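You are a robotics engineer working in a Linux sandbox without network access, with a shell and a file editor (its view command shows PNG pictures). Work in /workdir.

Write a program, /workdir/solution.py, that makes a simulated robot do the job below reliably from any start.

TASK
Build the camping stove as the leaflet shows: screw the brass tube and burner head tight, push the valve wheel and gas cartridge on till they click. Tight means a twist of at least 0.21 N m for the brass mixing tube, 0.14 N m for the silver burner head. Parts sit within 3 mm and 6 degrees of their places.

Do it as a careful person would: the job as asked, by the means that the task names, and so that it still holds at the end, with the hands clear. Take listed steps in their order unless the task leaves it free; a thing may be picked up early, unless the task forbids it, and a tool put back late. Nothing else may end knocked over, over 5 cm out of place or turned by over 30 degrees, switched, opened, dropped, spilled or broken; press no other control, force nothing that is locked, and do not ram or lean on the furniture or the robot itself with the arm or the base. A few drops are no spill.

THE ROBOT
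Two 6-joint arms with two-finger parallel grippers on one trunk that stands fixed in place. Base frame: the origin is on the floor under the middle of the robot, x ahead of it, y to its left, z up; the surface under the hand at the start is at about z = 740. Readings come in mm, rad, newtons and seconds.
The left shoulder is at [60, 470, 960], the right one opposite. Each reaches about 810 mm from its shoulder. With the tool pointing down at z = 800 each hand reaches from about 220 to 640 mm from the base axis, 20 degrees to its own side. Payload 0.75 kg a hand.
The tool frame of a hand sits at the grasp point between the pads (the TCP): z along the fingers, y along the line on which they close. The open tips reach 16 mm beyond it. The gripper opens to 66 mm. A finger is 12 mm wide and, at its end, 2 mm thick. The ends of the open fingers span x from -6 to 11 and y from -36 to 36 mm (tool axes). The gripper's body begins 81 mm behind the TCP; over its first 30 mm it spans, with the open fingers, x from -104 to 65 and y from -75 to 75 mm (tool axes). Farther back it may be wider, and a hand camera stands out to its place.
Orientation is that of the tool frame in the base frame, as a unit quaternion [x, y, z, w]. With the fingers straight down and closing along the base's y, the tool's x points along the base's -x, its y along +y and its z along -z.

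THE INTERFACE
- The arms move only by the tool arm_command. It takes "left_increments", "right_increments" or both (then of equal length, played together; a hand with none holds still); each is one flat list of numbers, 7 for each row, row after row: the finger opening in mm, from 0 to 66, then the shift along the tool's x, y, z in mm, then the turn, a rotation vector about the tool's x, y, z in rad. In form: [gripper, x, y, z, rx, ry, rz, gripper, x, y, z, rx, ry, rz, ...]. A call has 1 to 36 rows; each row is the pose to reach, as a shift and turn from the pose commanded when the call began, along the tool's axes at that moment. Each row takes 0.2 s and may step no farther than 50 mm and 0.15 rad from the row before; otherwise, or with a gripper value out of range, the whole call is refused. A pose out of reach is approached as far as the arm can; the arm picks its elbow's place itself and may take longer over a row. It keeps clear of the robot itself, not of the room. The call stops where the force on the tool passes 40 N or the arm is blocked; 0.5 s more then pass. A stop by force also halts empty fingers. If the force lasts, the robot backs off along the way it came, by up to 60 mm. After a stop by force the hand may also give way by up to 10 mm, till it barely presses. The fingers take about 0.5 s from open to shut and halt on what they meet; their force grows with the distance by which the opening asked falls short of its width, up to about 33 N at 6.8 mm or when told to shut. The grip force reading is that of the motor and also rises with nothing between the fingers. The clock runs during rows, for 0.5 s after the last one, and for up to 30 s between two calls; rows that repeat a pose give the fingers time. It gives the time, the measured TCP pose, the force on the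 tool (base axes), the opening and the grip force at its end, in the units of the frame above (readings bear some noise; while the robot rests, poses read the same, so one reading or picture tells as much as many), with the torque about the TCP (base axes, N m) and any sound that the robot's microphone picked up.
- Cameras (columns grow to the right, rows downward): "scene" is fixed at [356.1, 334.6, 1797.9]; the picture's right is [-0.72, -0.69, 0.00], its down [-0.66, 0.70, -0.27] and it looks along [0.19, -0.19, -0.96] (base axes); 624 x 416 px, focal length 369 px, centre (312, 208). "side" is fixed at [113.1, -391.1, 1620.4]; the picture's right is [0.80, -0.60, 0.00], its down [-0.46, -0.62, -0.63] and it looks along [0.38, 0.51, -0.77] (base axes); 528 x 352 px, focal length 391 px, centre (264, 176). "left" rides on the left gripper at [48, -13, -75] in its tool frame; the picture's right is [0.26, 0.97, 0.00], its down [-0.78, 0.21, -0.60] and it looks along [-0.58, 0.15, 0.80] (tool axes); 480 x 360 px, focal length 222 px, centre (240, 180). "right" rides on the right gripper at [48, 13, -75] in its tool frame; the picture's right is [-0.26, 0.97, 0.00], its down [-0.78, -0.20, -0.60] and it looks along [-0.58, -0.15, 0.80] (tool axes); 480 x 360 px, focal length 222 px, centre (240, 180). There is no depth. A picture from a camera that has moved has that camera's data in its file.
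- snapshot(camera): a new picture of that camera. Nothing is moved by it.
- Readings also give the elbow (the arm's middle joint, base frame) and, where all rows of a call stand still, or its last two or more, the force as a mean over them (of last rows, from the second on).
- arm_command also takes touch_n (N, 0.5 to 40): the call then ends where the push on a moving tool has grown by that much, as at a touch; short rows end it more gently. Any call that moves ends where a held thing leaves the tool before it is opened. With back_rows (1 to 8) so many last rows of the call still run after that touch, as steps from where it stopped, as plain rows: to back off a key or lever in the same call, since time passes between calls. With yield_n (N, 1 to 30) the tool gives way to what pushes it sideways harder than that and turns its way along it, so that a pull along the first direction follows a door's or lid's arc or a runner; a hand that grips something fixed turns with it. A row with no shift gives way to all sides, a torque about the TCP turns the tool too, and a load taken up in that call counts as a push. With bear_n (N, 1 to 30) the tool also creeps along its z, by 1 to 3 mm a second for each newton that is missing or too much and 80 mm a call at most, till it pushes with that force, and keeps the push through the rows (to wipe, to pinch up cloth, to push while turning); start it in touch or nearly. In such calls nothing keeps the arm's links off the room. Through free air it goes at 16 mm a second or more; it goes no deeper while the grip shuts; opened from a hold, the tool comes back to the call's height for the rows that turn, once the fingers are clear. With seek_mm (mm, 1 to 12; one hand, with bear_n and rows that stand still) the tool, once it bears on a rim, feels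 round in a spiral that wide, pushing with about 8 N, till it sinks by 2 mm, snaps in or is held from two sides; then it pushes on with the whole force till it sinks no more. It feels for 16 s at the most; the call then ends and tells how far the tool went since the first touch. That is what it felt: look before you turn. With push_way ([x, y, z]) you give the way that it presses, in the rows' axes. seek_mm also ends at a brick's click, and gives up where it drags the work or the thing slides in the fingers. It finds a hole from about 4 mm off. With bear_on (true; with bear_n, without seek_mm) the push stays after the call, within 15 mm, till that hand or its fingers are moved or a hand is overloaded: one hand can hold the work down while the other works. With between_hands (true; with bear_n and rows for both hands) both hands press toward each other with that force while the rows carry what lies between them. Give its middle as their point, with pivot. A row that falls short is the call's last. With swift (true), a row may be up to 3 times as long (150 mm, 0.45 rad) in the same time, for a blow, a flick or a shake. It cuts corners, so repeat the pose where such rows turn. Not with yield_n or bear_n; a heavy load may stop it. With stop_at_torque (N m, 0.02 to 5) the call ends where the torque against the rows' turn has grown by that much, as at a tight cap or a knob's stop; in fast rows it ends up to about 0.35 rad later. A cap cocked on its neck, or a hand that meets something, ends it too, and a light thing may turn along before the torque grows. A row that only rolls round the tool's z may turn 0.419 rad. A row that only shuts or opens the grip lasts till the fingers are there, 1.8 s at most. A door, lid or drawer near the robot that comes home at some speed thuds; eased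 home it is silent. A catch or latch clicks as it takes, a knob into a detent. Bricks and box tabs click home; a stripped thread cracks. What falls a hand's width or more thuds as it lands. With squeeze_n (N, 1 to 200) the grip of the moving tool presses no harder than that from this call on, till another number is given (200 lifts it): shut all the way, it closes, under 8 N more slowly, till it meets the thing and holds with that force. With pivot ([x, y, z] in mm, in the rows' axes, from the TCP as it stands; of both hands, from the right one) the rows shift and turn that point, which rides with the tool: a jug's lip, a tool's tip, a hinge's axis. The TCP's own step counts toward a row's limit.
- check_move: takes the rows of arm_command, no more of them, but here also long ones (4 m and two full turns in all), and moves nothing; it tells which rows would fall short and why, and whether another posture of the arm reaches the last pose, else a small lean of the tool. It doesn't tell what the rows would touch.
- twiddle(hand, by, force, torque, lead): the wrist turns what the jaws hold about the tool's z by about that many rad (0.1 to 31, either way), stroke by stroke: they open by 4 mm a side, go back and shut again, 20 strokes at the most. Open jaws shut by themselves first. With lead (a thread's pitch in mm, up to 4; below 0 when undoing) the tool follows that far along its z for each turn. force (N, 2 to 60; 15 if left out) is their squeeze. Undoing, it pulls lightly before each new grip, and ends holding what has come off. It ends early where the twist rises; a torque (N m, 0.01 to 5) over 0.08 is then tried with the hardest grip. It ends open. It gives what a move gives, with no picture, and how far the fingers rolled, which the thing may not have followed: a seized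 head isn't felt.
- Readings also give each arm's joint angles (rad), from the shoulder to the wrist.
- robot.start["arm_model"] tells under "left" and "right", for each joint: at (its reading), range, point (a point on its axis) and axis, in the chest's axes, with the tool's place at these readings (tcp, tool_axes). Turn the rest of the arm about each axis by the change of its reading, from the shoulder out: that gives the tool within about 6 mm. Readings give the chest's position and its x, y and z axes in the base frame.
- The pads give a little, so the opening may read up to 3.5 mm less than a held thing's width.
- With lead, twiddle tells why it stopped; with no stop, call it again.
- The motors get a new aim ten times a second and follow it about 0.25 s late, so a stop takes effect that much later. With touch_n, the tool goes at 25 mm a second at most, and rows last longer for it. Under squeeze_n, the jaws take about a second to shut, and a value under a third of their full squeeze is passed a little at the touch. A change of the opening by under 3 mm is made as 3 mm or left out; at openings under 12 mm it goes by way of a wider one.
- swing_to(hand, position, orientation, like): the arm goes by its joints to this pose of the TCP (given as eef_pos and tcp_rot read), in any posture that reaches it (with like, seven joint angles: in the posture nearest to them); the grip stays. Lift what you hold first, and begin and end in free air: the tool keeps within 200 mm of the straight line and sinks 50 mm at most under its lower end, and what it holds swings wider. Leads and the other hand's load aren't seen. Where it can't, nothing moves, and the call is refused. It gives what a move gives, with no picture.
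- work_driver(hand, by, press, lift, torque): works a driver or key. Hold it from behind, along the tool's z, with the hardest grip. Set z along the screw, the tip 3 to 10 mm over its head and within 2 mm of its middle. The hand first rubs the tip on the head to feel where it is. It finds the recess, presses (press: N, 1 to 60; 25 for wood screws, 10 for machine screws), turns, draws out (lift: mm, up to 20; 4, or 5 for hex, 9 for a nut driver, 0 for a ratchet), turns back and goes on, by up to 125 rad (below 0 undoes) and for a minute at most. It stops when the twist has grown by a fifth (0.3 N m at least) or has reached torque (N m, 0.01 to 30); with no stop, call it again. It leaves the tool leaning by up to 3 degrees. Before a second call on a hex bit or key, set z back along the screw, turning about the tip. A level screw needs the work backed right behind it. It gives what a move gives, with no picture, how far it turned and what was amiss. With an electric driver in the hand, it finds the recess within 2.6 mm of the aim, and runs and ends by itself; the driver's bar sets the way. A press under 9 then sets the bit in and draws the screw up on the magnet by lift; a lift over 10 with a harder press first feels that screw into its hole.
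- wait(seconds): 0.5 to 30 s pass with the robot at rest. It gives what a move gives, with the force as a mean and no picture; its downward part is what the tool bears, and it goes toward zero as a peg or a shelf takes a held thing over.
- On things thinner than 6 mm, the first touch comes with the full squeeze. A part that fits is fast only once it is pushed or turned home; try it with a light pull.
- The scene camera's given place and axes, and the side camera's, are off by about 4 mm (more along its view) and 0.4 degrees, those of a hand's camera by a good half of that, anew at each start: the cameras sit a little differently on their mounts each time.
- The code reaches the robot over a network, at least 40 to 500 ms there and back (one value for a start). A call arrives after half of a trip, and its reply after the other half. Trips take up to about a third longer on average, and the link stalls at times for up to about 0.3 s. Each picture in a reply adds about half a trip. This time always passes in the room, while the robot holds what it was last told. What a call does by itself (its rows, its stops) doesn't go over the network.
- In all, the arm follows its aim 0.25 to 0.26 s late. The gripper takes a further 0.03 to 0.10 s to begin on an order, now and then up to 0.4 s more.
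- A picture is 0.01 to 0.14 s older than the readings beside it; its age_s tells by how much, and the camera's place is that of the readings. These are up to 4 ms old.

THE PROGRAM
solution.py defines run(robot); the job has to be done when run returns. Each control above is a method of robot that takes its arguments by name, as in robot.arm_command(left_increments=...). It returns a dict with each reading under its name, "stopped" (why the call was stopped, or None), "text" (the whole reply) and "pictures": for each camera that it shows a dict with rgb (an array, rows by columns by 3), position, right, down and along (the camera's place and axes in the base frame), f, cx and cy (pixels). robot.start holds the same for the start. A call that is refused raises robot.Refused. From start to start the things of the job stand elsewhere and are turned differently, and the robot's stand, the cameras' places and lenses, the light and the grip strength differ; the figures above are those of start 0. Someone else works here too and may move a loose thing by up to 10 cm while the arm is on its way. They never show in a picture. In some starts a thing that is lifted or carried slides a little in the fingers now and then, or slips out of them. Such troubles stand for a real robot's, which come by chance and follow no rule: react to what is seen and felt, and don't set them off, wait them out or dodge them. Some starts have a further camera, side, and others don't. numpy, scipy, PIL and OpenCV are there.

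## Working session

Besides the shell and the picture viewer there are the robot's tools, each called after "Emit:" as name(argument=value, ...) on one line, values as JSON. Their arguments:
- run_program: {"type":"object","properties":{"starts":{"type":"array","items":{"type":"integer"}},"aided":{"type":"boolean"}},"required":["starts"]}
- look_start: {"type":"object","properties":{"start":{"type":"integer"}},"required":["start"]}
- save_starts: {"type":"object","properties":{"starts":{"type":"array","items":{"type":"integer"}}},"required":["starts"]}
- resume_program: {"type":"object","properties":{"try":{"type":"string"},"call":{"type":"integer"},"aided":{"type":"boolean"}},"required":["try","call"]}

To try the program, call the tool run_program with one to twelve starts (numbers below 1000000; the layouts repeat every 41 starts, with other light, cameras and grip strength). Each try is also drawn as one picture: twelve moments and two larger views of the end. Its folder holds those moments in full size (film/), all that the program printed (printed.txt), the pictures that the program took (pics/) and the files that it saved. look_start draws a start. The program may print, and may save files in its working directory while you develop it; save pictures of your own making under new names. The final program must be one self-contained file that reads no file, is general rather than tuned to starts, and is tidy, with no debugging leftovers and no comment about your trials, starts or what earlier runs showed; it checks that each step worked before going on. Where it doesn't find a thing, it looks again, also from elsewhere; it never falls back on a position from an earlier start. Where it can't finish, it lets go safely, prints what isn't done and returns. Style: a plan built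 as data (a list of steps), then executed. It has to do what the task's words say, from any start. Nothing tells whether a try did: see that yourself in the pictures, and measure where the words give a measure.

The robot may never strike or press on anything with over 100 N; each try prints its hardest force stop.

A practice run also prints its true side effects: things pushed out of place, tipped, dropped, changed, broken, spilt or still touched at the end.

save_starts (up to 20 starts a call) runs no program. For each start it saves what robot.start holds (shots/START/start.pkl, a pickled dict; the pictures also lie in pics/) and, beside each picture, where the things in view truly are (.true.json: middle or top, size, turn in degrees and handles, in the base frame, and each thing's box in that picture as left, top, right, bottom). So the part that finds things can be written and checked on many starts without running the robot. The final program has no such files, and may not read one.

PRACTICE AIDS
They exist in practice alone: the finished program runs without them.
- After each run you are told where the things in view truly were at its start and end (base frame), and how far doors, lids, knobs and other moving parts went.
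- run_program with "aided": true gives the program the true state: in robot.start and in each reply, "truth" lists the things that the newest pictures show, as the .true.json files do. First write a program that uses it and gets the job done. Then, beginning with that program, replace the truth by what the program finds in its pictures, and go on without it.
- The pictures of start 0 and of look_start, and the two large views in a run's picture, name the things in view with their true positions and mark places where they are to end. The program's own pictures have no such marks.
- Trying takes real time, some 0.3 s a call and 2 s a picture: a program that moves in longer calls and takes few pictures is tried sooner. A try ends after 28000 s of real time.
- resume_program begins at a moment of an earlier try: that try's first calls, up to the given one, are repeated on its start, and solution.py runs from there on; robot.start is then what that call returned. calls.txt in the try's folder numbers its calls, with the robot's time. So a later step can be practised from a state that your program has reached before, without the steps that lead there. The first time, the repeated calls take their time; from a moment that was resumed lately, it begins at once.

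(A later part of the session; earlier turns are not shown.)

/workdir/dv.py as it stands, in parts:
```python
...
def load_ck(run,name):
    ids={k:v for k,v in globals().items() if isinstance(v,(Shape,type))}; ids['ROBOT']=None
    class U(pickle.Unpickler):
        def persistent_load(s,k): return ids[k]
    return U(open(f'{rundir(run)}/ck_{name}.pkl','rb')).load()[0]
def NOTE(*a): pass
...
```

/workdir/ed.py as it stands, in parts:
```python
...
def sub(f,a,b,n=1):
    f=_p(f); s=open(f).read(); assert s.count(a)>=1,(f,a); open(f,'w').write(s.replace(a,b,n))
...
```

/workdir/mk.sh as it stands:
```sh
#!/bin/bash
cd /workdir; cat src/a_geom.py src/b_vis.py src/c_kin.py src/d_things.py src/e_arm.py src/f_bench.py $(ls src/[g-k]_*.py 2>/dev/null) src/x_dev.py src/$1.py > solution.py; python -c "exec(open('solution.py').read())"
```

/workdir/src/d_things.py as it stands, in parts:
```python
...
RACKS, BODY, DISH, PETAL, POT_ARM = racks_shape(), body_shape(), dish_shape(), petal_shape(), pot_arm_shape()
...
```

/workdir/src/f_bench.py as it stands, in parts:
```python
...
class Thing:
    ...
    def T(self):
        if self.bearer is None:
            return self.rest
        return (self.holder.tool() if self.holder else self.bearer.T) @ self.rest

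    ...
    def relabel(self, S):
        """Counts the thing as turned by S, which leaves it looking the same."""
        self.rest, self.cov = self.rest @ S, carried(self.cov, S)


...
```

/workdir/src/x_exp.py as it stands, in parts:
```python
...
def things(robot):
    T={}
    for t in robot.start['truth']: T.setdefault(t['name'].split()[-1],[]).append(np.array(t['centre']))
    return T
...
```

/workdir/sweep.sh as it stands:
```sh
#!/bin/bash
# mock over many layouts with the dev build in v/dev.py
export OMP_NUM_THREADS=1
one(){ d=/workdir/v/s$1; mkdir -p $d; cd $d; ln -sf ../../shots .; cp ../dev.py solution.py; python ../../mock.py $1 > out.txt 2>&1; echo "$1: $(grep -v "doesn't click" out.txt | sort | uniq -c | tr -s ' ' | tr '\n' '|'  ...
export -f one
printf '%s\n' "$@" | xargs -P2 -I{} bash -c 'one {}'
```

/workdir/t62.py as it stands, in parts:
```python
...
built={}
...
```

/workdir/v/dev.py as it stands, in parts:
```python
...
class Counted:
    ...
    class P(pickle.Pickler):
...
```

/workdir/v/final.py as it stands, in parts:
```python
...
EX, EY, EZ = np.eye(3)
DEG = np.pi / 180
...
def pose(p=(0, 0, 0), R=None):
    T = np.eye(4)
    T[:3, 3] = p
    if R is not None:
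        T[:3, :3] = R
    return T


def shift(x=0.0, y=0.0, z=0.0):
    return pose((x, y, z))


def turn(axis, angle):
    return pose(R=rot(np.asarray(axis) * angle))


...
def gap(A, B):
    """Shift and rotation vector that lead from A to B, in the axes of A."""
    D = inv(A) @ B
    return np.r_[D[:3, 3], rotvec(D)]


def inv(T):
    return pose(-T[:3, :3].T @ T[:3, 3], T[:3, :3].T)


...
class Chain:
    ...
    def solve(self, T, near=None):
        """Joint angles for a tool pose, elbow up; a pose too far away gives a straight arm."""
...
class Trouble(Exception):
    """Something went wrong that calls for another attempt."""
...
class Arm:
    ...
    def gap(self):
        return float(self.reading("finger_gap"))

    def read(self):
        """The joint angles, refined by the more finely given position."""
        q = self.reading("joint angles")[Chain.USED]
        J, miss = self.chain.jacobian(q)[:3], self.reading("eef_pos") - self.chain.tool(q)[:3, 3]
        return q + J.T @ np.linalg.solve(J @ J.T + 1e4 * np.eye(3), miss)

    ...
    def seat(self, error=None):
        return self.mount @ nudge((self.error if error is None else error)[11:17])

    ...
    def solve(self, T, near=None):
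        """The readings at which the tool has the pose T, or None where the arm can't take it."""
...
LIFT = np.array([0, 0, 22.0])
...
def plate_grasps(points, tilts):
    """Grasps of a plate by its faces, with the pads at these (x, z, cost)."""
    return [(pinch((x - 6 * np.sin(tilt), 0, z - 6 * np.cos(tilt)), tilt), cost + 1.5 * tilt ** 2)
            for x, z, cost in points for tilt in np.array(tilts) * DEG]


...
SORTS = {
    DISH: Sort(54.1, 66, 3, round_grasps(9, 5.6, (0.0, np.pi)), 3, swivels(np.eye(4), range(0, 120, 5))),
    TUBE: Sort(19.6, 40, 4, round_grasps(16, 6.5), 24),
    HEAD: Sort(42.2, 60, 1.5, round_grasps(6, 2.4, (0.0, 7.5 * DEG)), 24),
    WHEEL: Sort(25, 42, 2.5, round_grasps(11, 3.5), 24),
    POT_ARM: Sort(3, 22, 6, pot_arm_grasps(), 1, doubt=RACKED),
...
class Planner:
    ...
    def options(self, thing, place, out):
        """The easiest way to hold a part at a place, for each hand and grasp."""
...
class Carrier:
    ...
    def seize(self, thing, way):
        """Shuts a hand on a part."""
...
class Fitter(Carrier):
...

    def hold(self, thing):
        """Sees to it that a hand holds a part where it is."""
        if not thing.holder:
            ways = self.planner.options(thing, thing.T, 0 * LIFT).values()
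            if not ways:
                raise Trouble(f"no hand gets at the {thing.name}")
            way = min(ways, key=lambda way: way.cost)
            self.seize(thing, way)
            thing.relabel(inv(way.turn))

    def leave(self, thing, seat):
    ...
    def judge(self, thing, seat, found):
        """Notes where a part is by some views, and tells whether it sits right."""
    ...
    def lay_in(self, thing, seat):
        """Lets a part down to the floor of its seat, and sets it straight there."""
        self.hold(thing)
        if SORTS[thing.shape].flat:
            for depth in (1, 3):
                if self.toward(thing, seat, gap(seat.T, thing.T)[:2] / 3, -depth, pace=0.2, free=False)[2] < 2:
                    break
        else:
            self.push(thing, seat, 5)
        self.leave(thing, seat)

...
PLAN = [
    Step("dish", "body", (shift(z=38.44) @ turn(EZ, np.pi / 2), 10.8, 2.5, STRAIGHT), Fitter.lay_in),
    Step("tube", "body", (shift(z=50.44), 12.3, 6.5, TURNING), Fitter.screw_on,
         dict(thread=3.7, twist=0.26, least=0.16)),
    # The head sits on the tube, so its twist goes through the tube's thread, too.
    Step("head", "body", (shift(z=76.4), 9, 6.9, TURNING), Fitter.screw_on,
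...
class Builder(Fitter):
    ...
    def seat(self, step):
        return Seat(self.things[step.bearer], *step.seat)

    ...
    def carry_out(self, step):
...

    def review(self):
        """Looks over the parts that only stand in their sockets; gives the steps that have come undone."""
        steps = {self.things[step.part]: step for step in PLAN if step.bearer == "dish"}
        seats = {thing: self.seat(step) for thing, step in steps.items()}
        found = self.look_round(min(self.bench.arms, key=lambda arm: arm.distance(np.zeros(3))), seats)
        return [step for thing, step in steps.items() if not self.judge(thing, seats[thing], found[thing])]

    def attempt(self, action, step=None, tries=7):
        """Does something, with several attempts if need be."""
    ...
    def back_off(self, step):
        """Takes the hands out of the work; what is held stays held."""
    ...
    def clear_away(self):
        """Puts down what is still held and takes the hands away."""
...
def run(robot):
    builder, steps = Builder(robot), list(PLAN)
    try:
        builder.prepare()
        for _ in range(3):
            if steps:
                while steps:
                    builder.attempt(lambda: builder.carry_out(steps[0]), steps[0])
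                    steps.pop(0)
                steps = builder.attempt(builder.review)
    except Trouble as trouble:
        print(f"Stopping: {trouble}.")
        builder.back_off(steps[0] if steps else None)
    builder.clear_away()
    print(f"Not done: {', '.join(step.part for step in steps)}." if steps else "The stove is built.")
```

```bash
cd /workdir && cat src/h_find.py
```

```text
# ---------------------------------------------------------------- finding things
STOVE = Shape(2.5).add(BOARD).add(BODY)
TONES = np.array([[1 / 3, 2, 0], [1 / 3, -2, -2], [1 / 3, 0, 2]], np.float32)  # brightness, redness, blueness

# How a part shows from afar: the radius of its core and of a ring of bare board round it, its height,
# and by how much the core's tones differ from the ring's, on a log scale: when dull, and when it glints.
LOOKS = {
    DISH: (50, 76, 8, (-1.05, 0.25, 0.24), (-0.5, 0.25, 0.24)),
    TUBE: (10, 23, 10, (-0.4, 0.68, -1.25), (0.25, 0.2, -0.15)),
    HEAD: (15, 28, 10, (0.25, 0.24, 0.14), (0.6, 0.24, 0.14)),
    WHEEL: (9, 20, 12, (-0.55, 0.22, 0.2), (0.15, 0.22, 0.2)),
    CARTRIDGE: (26, 70, 50, (0, -0.5, 0.85), (0.1, -0.3, 0.5)),
    PETAL: (16, 42, 2, (-0.1, 0.6, -1.0), (0.3, 0.3, -0.3)),
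    POT_ARM: (6, 24, 2, (0.2, 0.2, 0.14), (0.6, 0.2, 0.14)),
}


def lattice(x, y, z, step):
    """Points that fill the given spans of x and y, at one height."""
    grid = np.mgrid[x[0]:x[1] + step / 2:step, y[0]:y[1] + step / 2:step, z:z + 1]
    return grid[..., 0].transpose(1, 2, 0).astype(float)


def scan(picture, camera, shape, turns, spots):
    """Tries a shape on each spot in each turn; gives the best pose of each turn, the best of all first."""
    back, spots, found = inv(camera), spots.reshape(-1, 3), []
    for S in turns:
        fit = Fit(picture, shape, back @ pose(spots.mean(0)) @ S, np.eye(6))
        points, tangents = (values[::1 + fit.count // 400] for values in fit.visible())
        if len(points):
            pixels = picture.project(put(back, put(S, points) + spots[:, None]))
            score = picture.evidence(pixels.transpose(1, 2, 0), fit.linear(points, tangents)[1], 1.5).mean(0)
            found.append((score.max(), pose(spots[score.argmax()]) @ S))
    return [T for _, T in sorted(found, key=lambda pair: -pair[0])]


def overhang(points):
    """How far points are beyond the board's edge; negative over the board."""
    return (np.abs(points[..., :2] + [0, 60]) - [165, 440]).max(-1)


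def sunk(shape, T):
    """Whether a part in this pose would reach into the board."""
    skin = put(T, shape.skin)
    return ((overhang(skin) < -4) & (skin[:, 2] < -7)).any()


def mistaken(fit, shape):
    """Whether another of the small round parts fits the picture better than this one, at about the same spot."""
    small = TUBE, HEAD, WHEEL
    rivals = (Fit(fit.picture, other, fit.T, spread(5, 5, 0.3, 0.5, 0.5, 0.01), fit.screens).search().refine()
              for other in small if other is not shape)
    return shape in small and any(rival.count > 30 and rival.support > fit.support + 0.05 for rival in rivals)


class Finder:
    """Finds the board and the loose parts: roughly with the fixed cameras, exactly with a hand's."""

    def __init__(self, bench):
        self.bench, self.robot = bench, bench.robot
        self.fixed = [name for name in ("scene", "side") if name in self.robot.start["pictures"]]
        self.cameras = {}

    def arms(self, picture):
        """The arms, roughly, in the axes of a picture's camera."""
        shape, cube = Shape(), 50 * np.array(list(itertools.product((-1, 1), repeat=3)))
        for arm in self.bench.arms:
            frames = [inv(picture.given) @ F for F in arm.chain.frames(arm.q)]
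            shape.add(hand_shape(66, 10), frames[6])
            for a, b in ((0, 2), (2, 4)):
                shape.block(frames[a][:3, 3] + cube, frames[b][:3, 3] + cube)
        return shape

    def fit_board(self, picture, T, doubt):
        """The camera's pose in the board's frame, from a guess of the board's pose in the camera; or None."""
        fit = Fit(picture, STOVE, T, doubt, [(self.arms(picture), np.eye(4), 5)]).search().refine()
        TRACE("board", None, fit)
        return inv(fit.T) if fit.support > 0.42 and fit.count > 150 else None

    def find_board(self):
        """Looks for the board with one camera after another."""
        turns = [turn(EZ, yaw * DEG) for yaw in range(-20, 21, 2)]
        for name in self.fixed * 2 + ["left", "right"]:
            picture = self.bench.picture(name) if name in self.fixed else Picture(self.robot.start["pictures"][name])
            T = scan(picture, picture.given, STOVE, turns, lattice((300, 700), (-200, 400), 755, 8))[0]
            camera = self.fit_board(picture, inv(picture.given) @ T, spread(6, 6, 6, 0.5, 0.5, 1.2))
            if camera is not None:
                return self.bench.shift_board(picture.given @ inv(camera))
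        raise Trouble("the board with the stove isn't to be seen")

    def overview(self, name, slid=3.0):
        """A fixed camera's picture and its pose in the board's frame; the board may have slid by some mm."""
        picture = self.bench.picture(name)
        if name in self.cameras:
            T, doubt = inv(self.cameras[name]), spread(slid, slid, 0.3, 0.03, 0.03, 0.15 * slid)
        else:
            T, doubt = inv(picture.given) @ self.bench.left.board, spread(9, 9, 8, 0.6, 0.6, 0.8)
        camera = self.fit_board(picture, T, doubt)
        self.cameras[name] = inv(T) if camera is None else camera
        return picture, self.cameras[name]

    def blobs(self, picture, camera, thing):
        """The spots on and round the board that look like a part, each as (score, point)."""
        core, outer, height, dull, glinting = LOOKS[thing.shape]
        grid = lattice((-230 - outer, 230 + outer), (-570 - outer, 450 + outer), height, 2)
        pixels = picture.project(put(inv(camera), grid))
        image = np.log(picture.sample(pixels) + 8) @ TONES
        disc = cv2.getStructuringElement(cv2.MORPH_ELLIPSE, (core // 2 * 2 + 1,) * 2).astype(np.float32)
        middle, soft = cv2.filter2D(image, -1, disc / disc.sum()), cv2.GaussianBlur(image, (0, 0), 1)
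        contrasts = [middle - np.roll(soft, step, (0, 1)) for step in np.rint(ring(outer / 2, 16)[:, :2]).astype(int)]
        score = 0
        for tones, odds in zip(np.linspace(dull, glinting, 4, dtype=np.float32), (1, 0.9, 0.8, 0.7)):
            slack = np.float32([0.25, 0.05, 0.05]) + 0.25 * np.abs(tones)
            likeness = [np.exp(-0.5 * (((contrast - tones) / slack) ** 2).sum(2)) for contrast in contrasts]
            score = np.maximum(score, odds * np.mean(likeness, 0))
        score = cv2.GaussianBlur(score * ((pixels > 0) & (pixels < picture.size)).all(2), (0, 0), 1 + core / 8)
        peaks = (score == cv2.dilate(score, np.ones((15, 15), np.uint8))) & (score > 0.12)
        peaks &= (np.abs(grid[..., :2] + [0, 60]) <= [230, 510]).all(2)
        points = grid[peaks]
        hidden = self.arms(picture).hides(np.zeros(3), put(inv(camera), points), 5)
        for other in self.bench.things.values():
            if other is not thing and not other.lost and other.shape is not TABLE and other.bearer is None:
                back = inv(other.T)
                shape = RACKS if other.shape is BOARD else other.shape
                hidden |= shape.hides(put(back, camera[:3, 3]), put(back, points), 3)
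        return list(zip(score[peaks][~hidden], points[~hidden] * [1, 1, 0]))

    def spots(self, thing, views):
        """Where a part seems to lie by some pictures, the likeliest spot first."""
        blobs, spots = [blob for view in views for blob in self.blobs(*view, thing)], []
        votes = [(sum(score for score, other in blobs if np.linalg.norm(other - point) < 15) + own, point)
                 for own, point in blobs]
        for _, point in sorted(votes, key=lambda vote: -vote[0]):
            if all(np.linalg.norm(point - other) > 20 for other in spots):
                spots.append(point)
        NOTE("spots", thing.name, *[np.r_[p[:2], v] for v, p in sorted(votes, key=lambda vote: -vote[0])[:4]])
        return spots

    def survey(self):
        """Sees with the fixed cameras where the loose round parts lie; gives the views."""
        for arm in self.bench.arms:
            self.bench.park(arm)
        views, dish = [self.overview(name) for name in self.fixed], self.bench.things["dish"]
        for thing in self.bench.things.values():
            if thing.shape in (DISH, TUBE, HEAD, WHEEL) and thing.bearer is None:
                spots = self.spots(thing, views)
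                covered = thing is not dish and np.linalg.norm(thing.spot - dish.spot) < 60
                moved = not covered and all(np.linalg.norm(spot - thing.spot) > 25 for spot in spots)
                if spots and (thing.lost or moved):
                    thing.lay(None, spread(4, 4, 0.3, 0.2, 0.2, 1), pose(spots[0]))
        return views

    def close_look(self, point, distance, used=()):
        """Looks down at a point, in plain sight, with a free hand's camera; gives the arm and the picture.

        If it can be, the camera keeps away from where it has been twice, by the list used.
        """
        bench = self.bench
        arms = sorted((arm for arm in bench.arms if not arm.held), key=lambda arm: arm.distance(point))
        others = [(thing.shape, inv(thing.T)) for thing in bench.things.values()
                  if thing.shape not in (TABLE, BOARD) and np.linalg.norm(thing.spot - point) > 20]
        for most, farther, arm, tilt, heading in itertools.product(
                (1, np.inf), (0, 40, 80, 130), arms, (-0.4, -0.2, 0, 0.2, 0.4, 0.7), (0, 0.5, -0.5, 1, -1)):
            q = bench.viewpoint(arm, point, arm.bearing(point) + heading, tilt, distance + farther, row=120)
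            if q is None or not arm.chain.easy(q):
                continue
            eye = (arm.tool(q) @ arm.seat())[:3, 3]
            if sum(np.linalg.norm(eye - other) < 70 for other in used) <= most and not any(
                    shape.hides(put(back, eye), put(back, [point + 8 * EZ]))[0] for shape, back in others):
                bench.park(bench.other(arm))
                arm.opening = 66.0
                bench.travel(arm, q)
                return arm, bench.look(arm)
        return None, None

    def inspect(self, thing, spot, before, again=True):
        """Looks from close by whether a part lies about at a spot, and notes its pose if it does.

        before lists poses that it may still have.
        """
        bench, sort, size = self.bench, SORTS[thing.shape], thing.shape.ball[1]
        thing.lay(None, thing.cov, pose(spot) @ sort.rests[0])
        arm, picture = self.close_look(spot, 150 + 1.2 * size, thing.views)
        if arm is None:
            return False
        thing.views.append(arm.camera()[:3, 3])
        reach = 14 + 0.55 * size
        fit, edge = None, overhang(spot) > -35
        # At the board's edge, a part may hang over it, or lie on the table; the dish may lie propped up.
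        for height, tilt in [(0, 0)] + [(0, 8), (-15, 0)] * int(edge) + [(10, 12)] * (thing.shape is DISH):
            spots = spot + lattice((-reach, reach), (-reach, reach), height, 2 + size // 40)
            doubt = spread(1 + tilt / 4, 1 + tilt / 4, 0.2 + 0.05 * tilt ** 2, tilt, tilt, 3)
            fits = (bench.fit(arm, picture, thing, T, sort.doubt + carried(doubt, pose(R=T[:3, :3])))
                    for T in scan(picture, arm.camera(), thing.shape, sort.rests, spots)[:4] + before)
            best = max((fit for fit in fits if not sunk(thing.shape, arm.camera() @ fit.T)),
                       key=lambda fit: fit.merit, default=None)
            TRACE(thing.name, arm, best) if best else None
            if best and best.count > 30 and best.support > (fit.support + 0.07 if fit else 0.25):
                fit = best
        if fit:
            thing.lay(None, fit.cov, arm.camera() @ fit.T)
        found = fit and (fit.support > 0.42 or bench.askew(arm, picture, thing, 0.45))
        if not found or mistaken(fit, thing.shape):
            thing.views.append(thing.views[-1])
            return False
        # What was off the middle of the view is looked at once more.
        return not again or np.linalg.norm(thing.spot - spot) < 25 or self.inspect(thing, thing.spot, [thing.T], False)

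    def guesses(self, thing):
        """Spots at which to look for a part: by the fixed cameras, then by the hands' cameras."""
        last = [thing.spot] if thing.T[2, 3] > -100 else []
        self.survey()
        yield from [thing.spot] * int(thing.T[2, 3] > -100)
        yield from self.spots(thing, self.survey())[:3] + last
        for y, x in itertools.product((-150, -400, 100, 300), (-70, 50)):
            arm, picture = self.close_look(np.array([x, y, 0.0]), 330)
            if arm:
                yield from self.spots(thing, [(picture, arm.camera())])[:2]

    def locate(self, thing):
        """Finds a loose part."""
        before = [] if thing.lost else [thing.T]
        for spot in self.guesses(thing):
            if self.inspect(thing, spot, before):
                return
        thing.lay(None, FIRM, shift(z=-500))
        thing.lost = True
        raise Trouble(f"the {thing.name} isn't to be found")
```

```bash
cd /workdir && cat src/f_bench.py
```

```text
# ---------------------------------------------------------------- the bench
def spread(x, y, z, rx, ry, rz):
    """Covariance of a pose from its standard deviations (mm and degrees)."""
    return np.diag([x, y, z, rx * DEG, ry * DEG, rz * DEG]) ** 2


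def carried(cov, T):
    """A pose covariance in the axes of a frame that has the pose T in the former one."""
    R, (x, y, z) = T[:3, :3], T[:3, 3]
    A = block_diag(R.T, R.T)
    A[:3, 3:] = -R.T @ np.array([[0, -z, y], [z, 0, -x], [-y, x, 0]])
    return A @ cov @ A.T


FIRM = spread(0.1, 0.1, 0.1, 0.1, 0.1, 0.1)


class Thing:
    """A thing with its pose on what bears it: the board, another thing, or a hand."""

    def __init__(self, name, shape, T, landmark=False, lost=False):
        self.name, self.shape, self.landmark = name, shape, landmark
        self.bearer, self.rest, self.cov, self.lost = None, T, FIRM, lost
        self.misses = []  # spots beside its seat's axis at which it has stood on the rim
        self.views = []  # places from which a hand's camera has looked for it; a look in vain counts twice
        self.slides = 0  # how often it has been seen to slide in the fingers

    @property
    def holder(self):
        return self.bearer if isinstance(self.bearer, Arm) else None

    @property
    def T(self):
        if self.bearer is None:
            return self.rest
        return (self.holder.tool() if self.holder else self.bearer.T) @ self.rest

    @property
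    def spot(self):
        """The point of the board under the thing's middle."""
        return put(self.T, self.shape.ball[0]) * [1, 1, 0]

    @property
    def height(self):
        """How far the thing's lowest point is above the board."""
        return put(self.T, self.shape.skin)[:, 2].min()

    def within(self, other):
        """Whether this is the other thing or is borne by it."""
        return self is other or isinstance(self.bearer, Thing) and self.bearer.within(other)

    def lay(self, bearer, cov, T=None):
        T = self.T if T is None else T
        self.bearer, self.rest, self.cov, self.lost = bearer, np.eye(4), cov, False
        self.rest = inv(self.T) @ T

    def lose(self):
        """Notes that the thing has to be looked for; till then it counts as lying under its last place."""
        self.lay(None, spread(5, 5, 1, 1, 1, 5), shift(z=-self.height) @ self.T)
        self.lost = True

    def relabel(self, S):
        """Counts the thing as turned by S, which leaves it looking the same."""
        self.rest, self.cov = self.rest @ S, carried(self.cov, S)


class Bench:
    """What is known of the things, and the means to look at them and to keep clear of them."""

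    def __init__(self, robot):
        self.robot, self.sounds = robot, []
        self.arms = self.left, self.right = [Arm(robot, side, self.sounds) for side in ("left", "right")]
        self.things = {}
        self.add("table", TABLE, np.eye(4))
        self.add("leaflet", LEAFLET, np.eye(4))
        self.add("board", BOARD, np.eye(4), landmark=True)
        self.add("body", BODY, np.eye(4), landmark=True)
        self.add("cartridge", CARTRIDGE, shift(115, -141.9, 32.5) @ turn(EX, np.pi / 2))
        for name, shape in (("dish", DISH), ("tube", TUBE), ("head", HEAD), ("wheel", WHEEL)):
            self.add(name, shape, shift(z=-500), lost=True)
        for k, T in enumerate(PETAL_RACKS):
            self.add(f"petal {k + 1}", PETAL, T @ turn(EX, 2.16 * DEG), landmark=True)
        for k, T in enumerate(ARM_RACKS):
            self.add(f"pot arm {k + 1}", POT_ARM, T @ turn(EX, 2.4 * DEG), landmark=True)

    def add(self, name, *args, **options):
        self.things[name] = Thing(name, *args, **options)

    def other(self, arm):
        return self.left if arm is self.right else self.right

    def shift_board(self, T):
        """Notes where the board lies in the base frame."""
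        for arm in self.arms:
            arm.board = pose(T[:3, 3], rot(EZ * rotvec(T)[2]))

    @contextmanager
    def supposing(self, places):
        """Lets the planning go on as if some things had other poses on what bears them."""
        before = {thing: thing.rest for thing in places}
        try:
            for thing, T in places.items():
                thing.rest = T
            yield
        finally:
            for thing, T in before.items():
                thing.rest = T

    def snapped(self):
        """Whether a catch has been heard to take, and not to come undone since."""
        return self.sounds[-1:] == ["snap"]

    # Looking.
    def picture(self, camera):
        return Picture(self.robot.snapshot(camera=camera)["pictures"][camera])

    def screens(self, arm, without):
        back = inv(arm.camera())
        screens = [(shape(round(a.gap)), back @ a.tool(), 1.5)
                   for shape, a in ((finger_shape, arm), (hand_shape, self.other(arm)))]
        for thing in self.things.values():
            if thing not in without and thing.shape not in (TABLE, LEAFLET):
                doubt = np.sqrt(np.trace(thing.cov[:3, :3]))
                screens.append((thing.shape, back @ thing.T, -0.15 if doubt < 1 else min(doubt, 4)))
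        return screens

    def look(self, arm):
        """Takes a picture with the hand's camera and learns from the landmarks where the hand is."""
        picture = self.picture(arm.side)
        arm.q = arm.chain.solve(picture.given @ inv(arm.mount), arm.q)
        landmarks = [thing for thing in self.things.values() if thing.landmark]
        shape, screens, J = Shape(2.5), self.screens(arm, landmarks), arm.expect()
        for thing in landmarks:
            shape.add(thing.shape, thing.T)
        blur = carried(spread(0.1, 0.1, 0.2, 0.04, 0.04, 0.04), inv(arm.camera()))

        def sought(cov):
            return Fit(picture, shape, inv(arm.camera()), J @ cov @ J.T + blur, screens).search(1200).refine()

        fit = sought(arm.cov)
        if fit.count > 100 and fit.support < 0.55:  # the board isn't where it is taken to be
            wider = sought(arm.cov + arm.sliding(6))
            NOTE("wider", fit.count, fit.support, wider.support, wider.surprise)
            if wider.support > max(0.6, fit.support + 0.12):
                fit, arm.cov = wider, arm.cov + arm.sliding(6)
                self.things["body"].lay(None, spread(2, 2, 1, 1, 1, 2), np.eye(4))
        # A few edges may fit in a wrong place, too.
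        picture.located = fit.support > 0.5 and fit.count > 40 and fit.surprise < min(6, 2 + fit.count / 50)
        if picture.located:
            arm.learn(fit, J)
        TRACE("look", arm, fit)
        return picture

    def fit(self, arm, picture, thing, T=None, cov=None):
        """Fits a thing, with all that it bears, to the hand's picture, near where it is expected."""
        T, cov = thing.T if T is None else T, thing.cov if cov is None else cov
        parts = [part for part in self.things.values() if part.within(thing)]
        shape = Shape(thing.shape.step)
        for part in parts:
            shape.add(part.shape, inv(thing.T) @ part.T)
        wide, narrow = (Fit(picture, shape, inv(arm.camera()) @ T, cov, self.screens(arm, parts)) for _ in range(2))
        # Print and clutter may lead the coarse search astray.
        return max(wide.search().refine(), narrow.search(blurs=[1.5]).refine(), key=lambda fit: fit.merit)

    def measure(self, arm, picture, thing, *doubts, least=0.55):
        """Corrects a thing's pose from the hand's picture; gives how well it fits, or 0 if it isn't there.

        Each further doubt is granted only if it leads to a clearly better fit.
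        """
        best = None
        for doubt in doubts:
            if best is None or best.support < 0.68:
                fit = self.fit(arm, picture, thing, cov=thing.cov + doubt)
                TRACE(thing.name, arm, fit)
                if fit.count >= 15 and fit.support > (best.support + 0.07 if best else least):
                    best = fit
        if best:
            thing.rest, thing.cov = thing.rest @ nudge(best.x), best.cov
        return best.support if best else 0

    def askew(self, arm, picture, thing, support):
        """Whether a round part that fits poorly fits clearly better leaning or turned; then that pose is noted."""
        if support > 0.48 or SORTS[thing.shape].flat:
            return False
        middle = shift(*thing.shape.ball[0])
        doubt = carried(spread(4, 4, 4, 10, 10, 6), inv(middle))
        starts = [thing.T @ middle @ pose(R=rot(lean * DEG)) @ inv(middle) for lean in (0 * EZ, *ring(22, 6))]
        fit = max((self.fit(arm, picture, thing, T, doubt) for T in starts), key=lambda fit: fit.merit)
        TRACE(thing.name, arm, fit)
        better = fit.count > 30 and fit.support > max(0.55, support + 0.17)
        NOTE("askew", thing.name, support, fit.support, better, gap(thing.T, arm.camera() @ fit.T) * [1, 1, 1, 57, 57, 57])
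        if better:
            thing.lay(thing.bearer, fit.cov, arm.camera() @ fit.T)
        return better

    # Keeping clear.
    def clearance(self, arm, q, opening=None, load=None, ignore=(), limit=30.0):
        """The least distance from the arm, and from a load (shape, pose in the tool), to other things."""
        T = arm.tool(q)
        bodies = [(hand_shape(round(arm.opening if opening is None else opening)), T)]
        if load:
            bodies.append((load[0], T @ load[1]))
        others = [(thing.shape, thing.T) for thing in self.things.values()
                  if thing not in ignore and thing.bearer is not arm]
        other = self.other(arm)
        if other not in ignore:
            others.append((hand_shape(round(other.gap), 25), other.tool()))
        frames = [inv(arm.board) @ F for F in arm.chain.frames(q)]
        links = np.linspace(frames[2][:3, 3], frames[4][:3, 3], 16)
        for shape, S in others:
            for body, B in bodies:
                limit = apart(body, B, shape, S, limit)
            limit = min(limit, shape.distance(put(inv(S), links), limit + 32) - 32)
        return limit

    def clear(self, arm, a, b, margin):
        """Whether the straight way between two postures keeps the margin, or gains it from its ends."""
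        load = arm.held and (arm.held.shape, arm.held.rest)
        length = np.abs(b - a) @ [650, 650, 500, 250, 250, 110]
        ends = [min(margin, self.clearance(arm, q, load=load, limit=margin + 60)) for q in (a, b)]
        done = 0.0
        while done < length:
            wanted = min(margin, *(end - 2 + 0.06 * max(0, far - 60) for end, far in zip(ends, (done, length - done))))
            room = self.clearance(arm, a + (b - a) * done / length, load=load, limit=margin + 60)
            if room < wanted:
                return False
            done += max(12, 1.5 * (room - wanted))
        return True

    def detours(self, arm, q):
        """Postures by way of which a hand may leave or reach the posture q; the nearest first."""
        T = arm.tool(q)
        ways = [-T[:3, 2], EZ] + ([(T @ arm.held.rest)[:3, 2]] if arm.held else [])
        near = [arm.solve(pose(way * far) @ T, q) for far in (30, 55, 100) for way in ways]
        near += [q + [0, -k * share, k * (share - 1), 0, k, 0] for k in (0.12, 0.3, 0.5) for share in (1, 1.6)]
        return sorted((p for p in near if p is not None), key=lambda p: np.abs(p - q).sum())

    def route(self, arm, goal, margin=20):
        """A way through free air to a posture: straight, or with a detour at either end."""
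        rng, ends = np.random.default_rng(2), []
        for q in (arm.q, goal):
            near = self.detours(arm, q)
            near += [near[rng.integers(len(near))] + rng.normal(0, [0.1, 0.15, 0.2, 0.2, 0.3, 0.2]) for _ in range(25)]
            ends.append([tuple(q)] + [tuple(p) for p in near if arm.chain.easy(p)])

        @lru_cache(None)
        def clear(a, b):
            return a == b or self.clear(arm, np.array(a), np.array(b), margin)

        for i, j in sorted(np.ndindex(*map(len, ends)), key=sum)[:300]:
            up, down = ends[0][i], ends[1][j]
            if clear(ends[0][0], up) and clear(down, ends[1][0]) and clear(up, down):
                NOTE("route", i, j) if i + j > 8 else None
                return np.array(list(dict.fromkeys([ends[0][0], up, down, ends[1][0]])))
        raise Trouble(f"there is no free way for the {arm.side} hand")

    def travel(self, arm, goal):
        stops = self.route(arm, goal)
        arm.follow([q for a, b in zip(stops, stops[1:]) for q in np.linspace(a, b, 9)[1:]])

    def park(self, arm):
        """Takes a hand up and out to its own side, where it hides nothing from the fixed cameras."""
        if np.abs(arm.parking - arm.q).max() > 0.1:
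            self.travel(arm, arm.parking)

    def viewpoint(self, arm, point, heading, tilt, distance, row=100):
        """The posture in which the camera sees a point from that far, or None."""
        q = arm.solve(arm.viewing(point, heading, tilt, distance, row))
        load = arm.held and (arm.held.shape, arm.held.rest)
        return q if q is not None and self.clearance(arm, q, load=load) > 15 else None

    def visit(self, arm, point, heading, tilt, distance):
        """Goes to see a point about from there (heading is off the shoulder's bearing); tells whether it can."""
        views = (self.viewpoint(arm, point, arm.bearing(point) + heading * share, tilt + more, distance + farther)
                 for farther in (0, 60) for share in (1, 0.7, 0.4) for more in np.arange(0, 1.1, 0.2))
        q = next((q for q in views if q is not None), None)
        if q is not None:
            self.travel(arm, q)
        return q is not None
```

```bash
cd /workdir && cat ed.py && cat > e21.py <<'E'
from ed import *
sub('i_skill','''    def hold(self, thing):
        """Sees to it that a hand holds a part where it is."""
        if not thing.holder:
            ways = self.planner.options(thing, thing.T, 0 * LIFT).values()
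            if not ways:
                raise Trouble(f"no hand gets at the {thing.name}")
            way = min(ways, key=lambda way: way.cost)
            self.seize(thing, way)
            thing.relabel(inv(way.turn))
''','''    def regrips(self, thing, seat):
        """The ways to take a part in its seat.

        A leaning plate may be taken as if it stood straight; the hand should then have the reach to set it so.
        """
        flat = SORTS[thing.shape].flat
        for cost, place in [(0, thing.T)] + [(2, pose(thing.T[:3, 3], seat.T[:3, :3]))] * flat:
            righted = seat.T @ turn(EY, gap(thing.T, place)[4])
            for way in self.planner.options(thing, place, 0 * LIFT).values():
                way.cost += cost + 10 * (flat and way.arm.solve(righted @ way.turn @ way.grasp, way.q) is None)
                way.grasp = inv(thing.T @ way.turn) @ way.T @ way.grasp
                yield way

    def hold(self, thing, seat):
        """Sees to it that a hand holds a part in its seat."""
        if not thing.holder:
            way = min(self.regrips(thing, seat), key=lambda way: way.cost, default=None)
            if way is None:
                raise Trouble(f"no hand gets at the {thing.name}")
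            NOTE("regrip", way.arm.side, way.cost, way.q)
            self.seize(thing, way)
            thing.relabel(inv(way.turn))
''')
sub('i_skill','''        self.hold(thing)
        if SORTS''','''        self.hold(thing, seat)
        if SORTS''')
sub('i_skill','''        self.hold(thing)
        for force''','''        self.hold(thing, seat)
        for force''')
sub('j_plan','''    def review(self):
        """Looks over the parts that only stand in their sockets; gives the steps that have come undone."""
''','''    def review(self, most):
        """Looks over the plates; gives the steps of those that sit wrong, or tip edgewise by over most degrees."""
''')
sub('j_plan','''        return [step for thing, step in steps.items() if not self.judge(thing, seats[thing], found[thing])]
''','''        return [steps[thing] for thing, seat in seats.items()
                if not self.judge(thing, seat, found[thing]) or abs(gap(seat.T, thing.T)[4]) > most * DEG]

    def touch_up(self):
        """Sets right the plates that later steps have jolted in their sockets; gives the steps that stay undone."""
        for most in (2, 2, 6):
            steps = self.attempt(lambda: self.review(most))
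            if not steps:
                return steps
            for step in steps:
                try:
                    self.attempt(lambda: self.carry_out(step), step)
                except Trouble as trouble:
                    print(f"Leaving the {step.part}: {trouble}.")
                    self.back_off(step)
                    self.clear_away()
        return self.attempt(lambda: self.review(6))
''')
sub('j_plan','''        for _ in range(3):
            if steps:
                while steps:
                    builder.attempt(lambda: builder.carry_out(steps[0]), steps[0])
                    steps.pop(0)
                steps = builder.attempt(builder.review)
    except Trouble as trouble:
        print(f"Stopping: {trouble}.")
        builder.back_off(steps[0] if steps else None)
    builder.clear_away()
    print(f"Not done: {', '.join(step.part for step in steps)}." if steps else "The stove is built.")
''','''        while steps:
            builder.attempt(lambda: builder.carry_out(steps[0]), steps[0])
            steps.pop(0)
        undone = [step.part for step in builder.touch_up()]
    except Trouble as trouble:
        print(f"Stopping: {trouble}.")
        builder.back_off(steps[0] if steps else None)
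        undone = [step.part for step in steps] + ["the last check"]
    builder.clear_away()
    print(f"Not done: {', '.join(undone)}." if undone else "The stove is built.")
''')
E
python e21.py && cat > t74.py <<'E'
exec(open('dv.py').read())
for run,ck in (('059_start874','petal1+'),('059_start874','review'),('059_start889','petal1+')):
    W=load_ck(run,ck); B=W.bench; P=W.planner
    for step in PLAN[7:13]:
        t=B.things[step.part]; seat=W.seat(step)
        if ck=='review': t.rest=seat.rest@shift(z=4)@turn(EX,5.2*DEG)@shift(z=-4)@turn(EY,4*DEG)
        ws=sorted(W.regrips(t,seat),key=lambda w:w.cost)
        w=ws[0]; tool=t.T@w.turn@w.grasp
        print(run,ck,step.part,len(ws),round(w.cost,1),w.arm.side,w.q,np.abs(w.arm.solve(tool,w.q)-w.q).max().round(4),gap(seat.T,t.T)[3:]*57)
E
OMP_NUM_THREADS=1 python t74.py
```

```text
def _p(f): return '/workdir/src/'+f+('' if f.endswith('.py') else '.py')
def sub(f,a,b,n=1):
    f=_p(f); s=open(f).read(); assert s.count(a)>=1,(f,a); open(f,'w').write(s.replace(a,b,n))
def between(f,a,b,new):
    f=_p(f); s=open(f).read(); i=s.index(a); j=s.index(b,i) if b else len(s); open(f,'w').write(s[:i]+new+s[j:])
059_start874 petal1+ petal 1 1 7.0 left [ 0.88  1.17  0.66 -0.99  1.56  1.53] 0.0 [5.09 4.05 0.36]
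059_start874 petal1+ petal 2 48 0.1 left [ 0.81  0.74  1.24 -0.44  1.11  0.59] 0.0 [5.1  3.9  0.25]
059_start874 petal1+ petal 3 122 0.0 left [ 0.73  0.47  1.71 -0.36  0.77 -0.41] 0.0 [ 5.39  0.47 -0.09]
059_start874 petal1+ petal 4 121 0.1 left [0.38 0.42 1.82 0.44 0.63 0.77] 0.0 [ 5.16  0.2  -0.09]
059_start874 petal1+ petal 5 46 2.1 left [ 0.19  1.07  0.77  0.93  1.47 -1.27] 0.0 [4.75 4.29 0.35]
059_start874 petal1+ petal 6 45 0.1 left [ 0.25  0.7   1.32  0.55  1.09 -0.33] 0.0 [ 5.3   0.04 -0.03]
059_start874 review petal 1 3 5.8 right [ 0.89  1.14  0.7  -0.11  0.28  0.64] 0.0 [5.17 3.98 0.18]
059_start874 review petal 2 49 0.1 left [ 0.81  0.73  1.26 -0.44  1.1   0.59] 0.0 [5.17 3.98 0.18]
059_start874 review petal 3 127 0.0 left [ 0.69  0.43  1.8  -0.27  0.61 -0.52] 0.0 [5.17 3.98 0.18]
059_start874 review petal 4 118 0.0 left [0.41 0.39 1.86 0.36 0.56 0.84] 0.0 [5.17 3.98 0.18]
059_start874 review petal 5 44 2.3 left [ 0.19  1.08  0.74  0.93  1.49 -1.27] 0.0 [5.17 3.98 0.18]
059_start874 review petal 6 45 0.1 left [ 0.25  0.76  1.19  0.51  1.24 -0.3 ] 0.0 [5.17 3.98 0.18]
059_start889 petal1+ petal 1 75 0.6 right [0.82 0.86 1.11 0.29 0.5  0.18] 0.0 [4.41 4.64 0.28]
059_start889 petal1+ petal 2 112 0.3 right [ 0.95  0.85  1.02 -0.07  0.89  1.5 ] 0.0 [5.27 3.76 0.18]
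059_start889 petal1+ petal 3 151 0.1 left [ 0.96  0.48  1.71 -0.44  0.66 -0.29] 0.0 [ 5.37  3.16 -0.23]
059_start889 petal1+ petal 4 119 0.0 left [0.68 0.39 1.86 0.15 0.51 1.15] 0.0 [5.44 2.83 0.07]
059_start889 petal1+ petal 5 62 1.2 left [ 0.41  0.97  0.98  0.87  1.28 -1.23] 0.0 [4.83 4.88 0.59]
059_start889 petal1+ petal 6 44 0.0 left [ 0.49  0.71  1.27  0.41  1.13 -0.14] 0.0 [5.49 3.58 0.16]
```

```bash
cd /workdir && ./mk.sh e14 && cp solution.py v/dev.py && timeout 560 ./sweep.sh 13 28
```

```text
13:  1 CRASH TypeError('_hold() takes 2 positional arguments but 3 were given')| 1 start 13 calls 143 pics 42 robot s 621 cpu 22|
28:  1 CRASH TypeError('_hold() takes 2 positional arguments but 3 were given')| 1 start 28 calls 89 pics 27 robot s 368 cpu 28|
```

```bash
cd /workdir && cat mock.py
```

```text
"""kinematic stand-in for smoke tests: python mock.py START"""
import json,sys,pickle,time
exec(open('solution.py').read())
class Mock:
    class Refused(Exception): pass
    def __init__(s,n):
        s.start=pickle.load(open(f'shots/{n}/start.pkl','rb')); T=json.load(open(f'shots/{n}/pics/000_scene.true.json'))['things']
        names={t['name'] for t in T}
        s.start['truth']=T+[t for t in json.load(open(f'shots/{n}/pics/000_side.true.json'))['things'] if t['name'] not in names]
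        s.C={k:Chain(s.start,k) for k in('left','right')}; s.r=dict(s.start); s.r['text']=''; s.calls=s.pics=0
        s.q={k:np.array(s.start[k+'_joint angles'])[Chain.USED] for k in s.C}; s.g={k:66 for k in s.C}
    def reply(s):
        s.r=dict(s.r); s.calls+=1
        for k,C in s.C.items():
            s.r[k+'_joint angles']=np.insert(s.q[k],2,0); s.r[k+'_eef_pos']=C.tool(s.q[k])[:3,3]
            g=s.g[k]; B=BENCH[0]; a=B.left if k=='left' else B.right
            for t in B.things.values():
                if t.shape in SORTS and (t is a.held or t.shape.distance(put(inv(t.T)@a.tool(s.q[k]),[[3,0,10],[3,0,0]]),5)<2.5): g=max(g,SORTS[t.shape].width-1.2)
            if g<2 and TAG[0]=="": g=26
            s.r[k+'_finger_gap']=g
        return s.r
    def arm_command(s,**kw):
        for k,C in s.C.items():
            if k+'_increments' in kw:
                rows=np.array(kw[k+'_increments']).reshape(-1,7); T0=P=C.tool(s.q[k]); assert len(rows)<=36
                for r in rows:
                    T=T0@nudge(r[1:]); d=gap(P,T); assert np.linalg.norm(d[:3])<50 and np.linalg.norm(d[3:])<.15,d
                    s.q[k]=C.solve(T,s.q[k]); P=T; s.g[k]=r[0]; s.r['time_s']+=.2
                    assert (s.q[k]>C.low).all() and (s.q[k]<C.high).all(),s.q[k]
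        s.r['time_s']+=.5; return s.reply()
    def snapshot(s,camera): s.pics+=1; return s.start
    def wait(s,**k): return s.reply()
    twiddle=swing_to=wait
def _look(s,arm):
    s.robot._r.pics+=1; p=type('P',(),{})(); p.located=True; return p
Bench.look=_look; Bench.measure=lambda s,*a,**k:True; Arm.BANDS=Arm.BANDS*1e-3
def checkpoint(*a): pass
Carrier.check_hold=Carrier.check_slide=lambda *a:None; Carrier.read_face=lambda *a:True
Bench.fit=lambda *a,**k:type('F',(),dict(merit=0,support=0))()
def _sf(s,arm,p,thing,seat): return np.array([0,0,0,0,.08*(TAG[0]=='review' and not hasattr(thing,'redone') and thing.name[-1] in os.environ.get('REDO','')),0])
_h=Fitter.hold
def _hold(s,t):
    if not t.holder: t.redone=1
    _h(s,t)
Fitter.hold=_hold
import os
def PEEK(*a): pass
Arm.SAG=0; WEIGHTS.clear()
Fitter.seat_fit=_sf
def TRACE(*a): pass
def tr(F): return {t['name'].split()[-1]:t for t in F.robot.start['truth']}
def fb(F): c=tr(F)['board']['centre']; F.true=shift(c[0],c[1]+60,755); F.bench.shift_board(F.true); F.cameras['scene']=inv(F.true)
def sv(F):
    for a in F.bench.arms: F.bench.park(a)
    for n in('dish','tube','head','wheel'):
        t=tr(F)[n]; th=F.bench.things[n]
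        if th.lost: th.lay(None,LYING,inv(F.true)@shift(*t['centre'][:2],755)@turn(EZ,(t['yaw']+180)*DEG))
def loc(F,th): sv(F); assert F.close_look(th.T[:3,3]*[1,1,0],150+1.2*th.shape.ball[1])[0]
def ov(F,name,slid=0):
    a=F.bench.left; v=a.chain.tool(a.q)[:3,3]-put(F.true,(165,-500,0)); an=np.arctan2(v[1],v[0])-np.arctan2(790,-260)
    p=type('P',(),{})(); p.given=np.eye(4); return p,inv(F.true@shift(165,-500)@turn(EZ,an)@shift(-165,500))
Finder.find_board=fb; Finder.survey=sv; Finder.locate=loc; Finder.overview=ov
def sn(s):
    if np.random.rand()<.3: s.sounds.append('snap')
    return bool(s.sounds)
Bench.snapped=sn; Fitter.twist=lambda s,a:.4
if __name__=='__main__':
  for n in sys.argv[1:]:
    m=Mock(int(n)); t0=time.time(); run(m); print('start',n,'calls',m.calls,'pics',m.pics,'robot s',round(m.r['time_s']),'cpu',round(time.time()-t0))
```

```bash
cd /workdir && sed -i 's/^def _hold(s,t):/def _hold(s,t,seat):/; s/^    _h(s,t)$/    _h(s,t,seat)/' mock.py && REDO=123456 timeout 570 ./sweep.sh 13 28; grep -h "regrip\|TROUBLE" v/s13/notes.txt v/s28/notes.txt | cut -c1-140
```

```text
13:  1 Leaving the petal 1: no hand gets at the petal 1.| 1 The stove is built.| 6 Trying again: no hand gets at the petal 1.| 1 start 13 calls 547 pics 173 robot s 1740 cpu 116|
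28:  1 The stove is built.| 1 start 28 calls 492 pics 156 robot s 1450 cpu 139|
[1512] TROUBLE the cartridge doesn't click
[1568] regrip left 0.09 [ 0.56  0.73  1.17 -0.04  0.98  0.15]
[1584] regrip left 0.03 [ 0.47  0.64  1.31  0.07  1.15 -1.04]
[1600] regrip left 0.05 [ 0.66  0.68  1.23 -0.08  1.21  1.3 ]
[1616] TROUBLE no hand gets at the petal 1
[1616] TROUBLE no hand gets at the petal 1
[1616] TROUBLE no hand gets at the petal 1
[1616] TROUBLE no hand gets at the petal 1
[1616] TROUBLE no hand gets at the petal 1
[1616] TROUBLE no hand gets at the petal 1
[1616] TROUBLE no hand gets at the petal 1
[1626] regrip left 0.16 [ 0.81  0.72  1.25 -0.43  1.05  0.52]
[1648] regrip left 0.1 [ 0.71  0.46  1.7  -0.22  0.71 -0.64]
[1665] regrip left 0.03 [0.48 0.42 1.78 0.1  0.65 1.03]
[1682] regrip left 1.24 [ 0.23  0.97  0.95  0.86  1.31 -1.4 ]
[1702] regrip left 0.02 [ 0.33  0.72  1.24  0.33  1.15 -0.23]
[1241] regrip left 0.1 [ 0.75  0.75  1.13 -0.07  1.    0.26]
[1258] regrip left 0.03 [ 0.67  0.64  1.31  0.07  1.15 -0.93]
[1274] regrip left 0.06 [ 0.85  0.73  1.15 -0.08  1.25  1.4 ]
[1290] regrip right 0.59 [0.87 0.86 1.09 0.06 0.52 0.39]
[1325] regrip left 0.21 [ 0.99  0.79  1.12 -0.42  1.14  0.59]
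[1358] regrip left 0.1 [ 0.91  0.5   1.63 -0.25  0.76 -0.51]
[1374] regrip left 0.04 [0.7  0.42 1.77 0.04 0.64 1.21]
[1391] regrip left 0.98 [ 0.46  0.96  0.89  0.69  1.32 -1.21]
[1413] regrip left 0.02 [ 0.52  0.69  1.29  0.33  1.1  -0.13]
```

```bash
cd /workdir && cat > t75.py <<'E'
exec(open('dv.py').read())
W=load_ck('059_start874','petal1+'); B=W.bench; P=W.planner
t=B.things['petal 1']; seat=W.seat(PLAN[7]); S=SORTS[PETAL]
b0=[a.board for a in B.arms]
import collections
pts=[(x,z,0) for x in (-20,-10,0,10,20) for z in (42,48,52) if abs(x)+1.0*(z-40)<27]
tilts=list(range(-85,86,5))
for dx,dy,yaw in ((0,0,0),(6,4,0),(10,8,0),(6,4,-1.5),(6,4,1.5)):
    for a,b in zip(B.arms,b0): a.board=shift(dx,dy)@b@turn(EZ,yaw*DEG)
    out=[]
    for (x,z,c) in pts:
        for tl in tilts:
            G=plate_grasps([(x,z,0)],[tl])[0][0]
            for arm in B.arms:
                for lab,place in (('s',seat.T),('a',t.T)):
                    w=P.way(arm,t,place,S.turns[:1],G,0*LIFT)
                    if w: out.append((round(float(w.cost),1),arm.side[0],lab,x,z,tl))
    print(dx,dy,yaw,len(out),sorted(out)[:14],flush=True)
E
OMP_NUM_THREADS=1 python t75.py; grep -n "PETAL =" -B3 -A6 src/d_things.py
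```

```text
0 0 0 20 [(3.0, 'r', 's', -10, 52, -60), (3.4, 'r', 'a', -10, 52, -60), (3.5, 'l', 's', -10, 52, -65), (3.5, 'r', 'a', -10, 48, -60), (3.5, 'r', 's', -10, 48, -60), (3.6, 'l', 's', -10, 52, -60), (3.6, 'r', 's', -10, 52, -55), (3.7, 'l', 's', 0, 52, -65), (3.7, 'l', 's', 0, 52, -60), (3.7, 'r', 's', -10, 48, -55), (3.8, 'l', 's', -10, 48, -60), (3.8, 'l', 's', 0, 48, -60), (3.9, 'l', 's', 10, 52, -60), (3.9, 'r', 'a', -20, 42, -55)]
6 4 0 10 [(3.6, 'l', 's', -10, 52, -65), (3.7, 'l', 's', -10, 52, -60), (3.8, 'l', 's', 0, 52, -65), (3.9, 'l', 's', -10, 48, -60), (3.9, 'r', 's', -10, 52, -60), (4.0, 'l', 's', 0, 48, -60), (4.5, 'r', 's', -10, 48, -60), (4.9, 'l', 's', 10, 52, -65), (5.2, 'r', 'a', -10, 52, -75), (5.5, 'r', 'a', -20, 42, -60)]
10 8 0 9 [(3.5, 'l', 's', -10, 52, -65), (3.5, 'l', 's', -10, 52, -60), (3.7, 'l', 's', 0, 52, -65), (3.7, 'l', 's', 0, 52, -60), (3.8, 'l', 's', -10, 48, -60), (3.8, 'l', 's', 0, 48, -60), (3.9, 'l', 's', 10, 52, -60), (4.8, 'l', 's', 10, 48, -60), (4.8, 'l', 's', 10, 52, -65)]
6 4 -1.5 26 [(2.7, 'l', 's', -10, 52, -60), (2.9, 'l', 's', -10, 52, -65), (2.9, 'l', 's', 0, 52, -60), (3.1, 'l', 's', -10, 48, -60), (3.1, 'l', 's', 0, 48, -60), (3.1, 'l', 's', 0, 52, -65), (3.1, 'l', 's', 10, 52, -60), (3.2, 'l', 's', -10, 48, -55), (3.4, 'l', 's', -10, 52, -55), (3.5, 'l', 's', 0, 48, -55), (3.6, 'l', 's', 0, 52, -55), (3.7, 'l', 's', 10, 48, -55), (3.7, 'r', 's', -10, 52, -60), (3.8, 'l', 's', 20, 42, -60)]
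6 4 1.5 2 [(4.1, 'r', 's', -10, 52, -60), (5.8, 'r', 'a', -20, 42, -60)]
```

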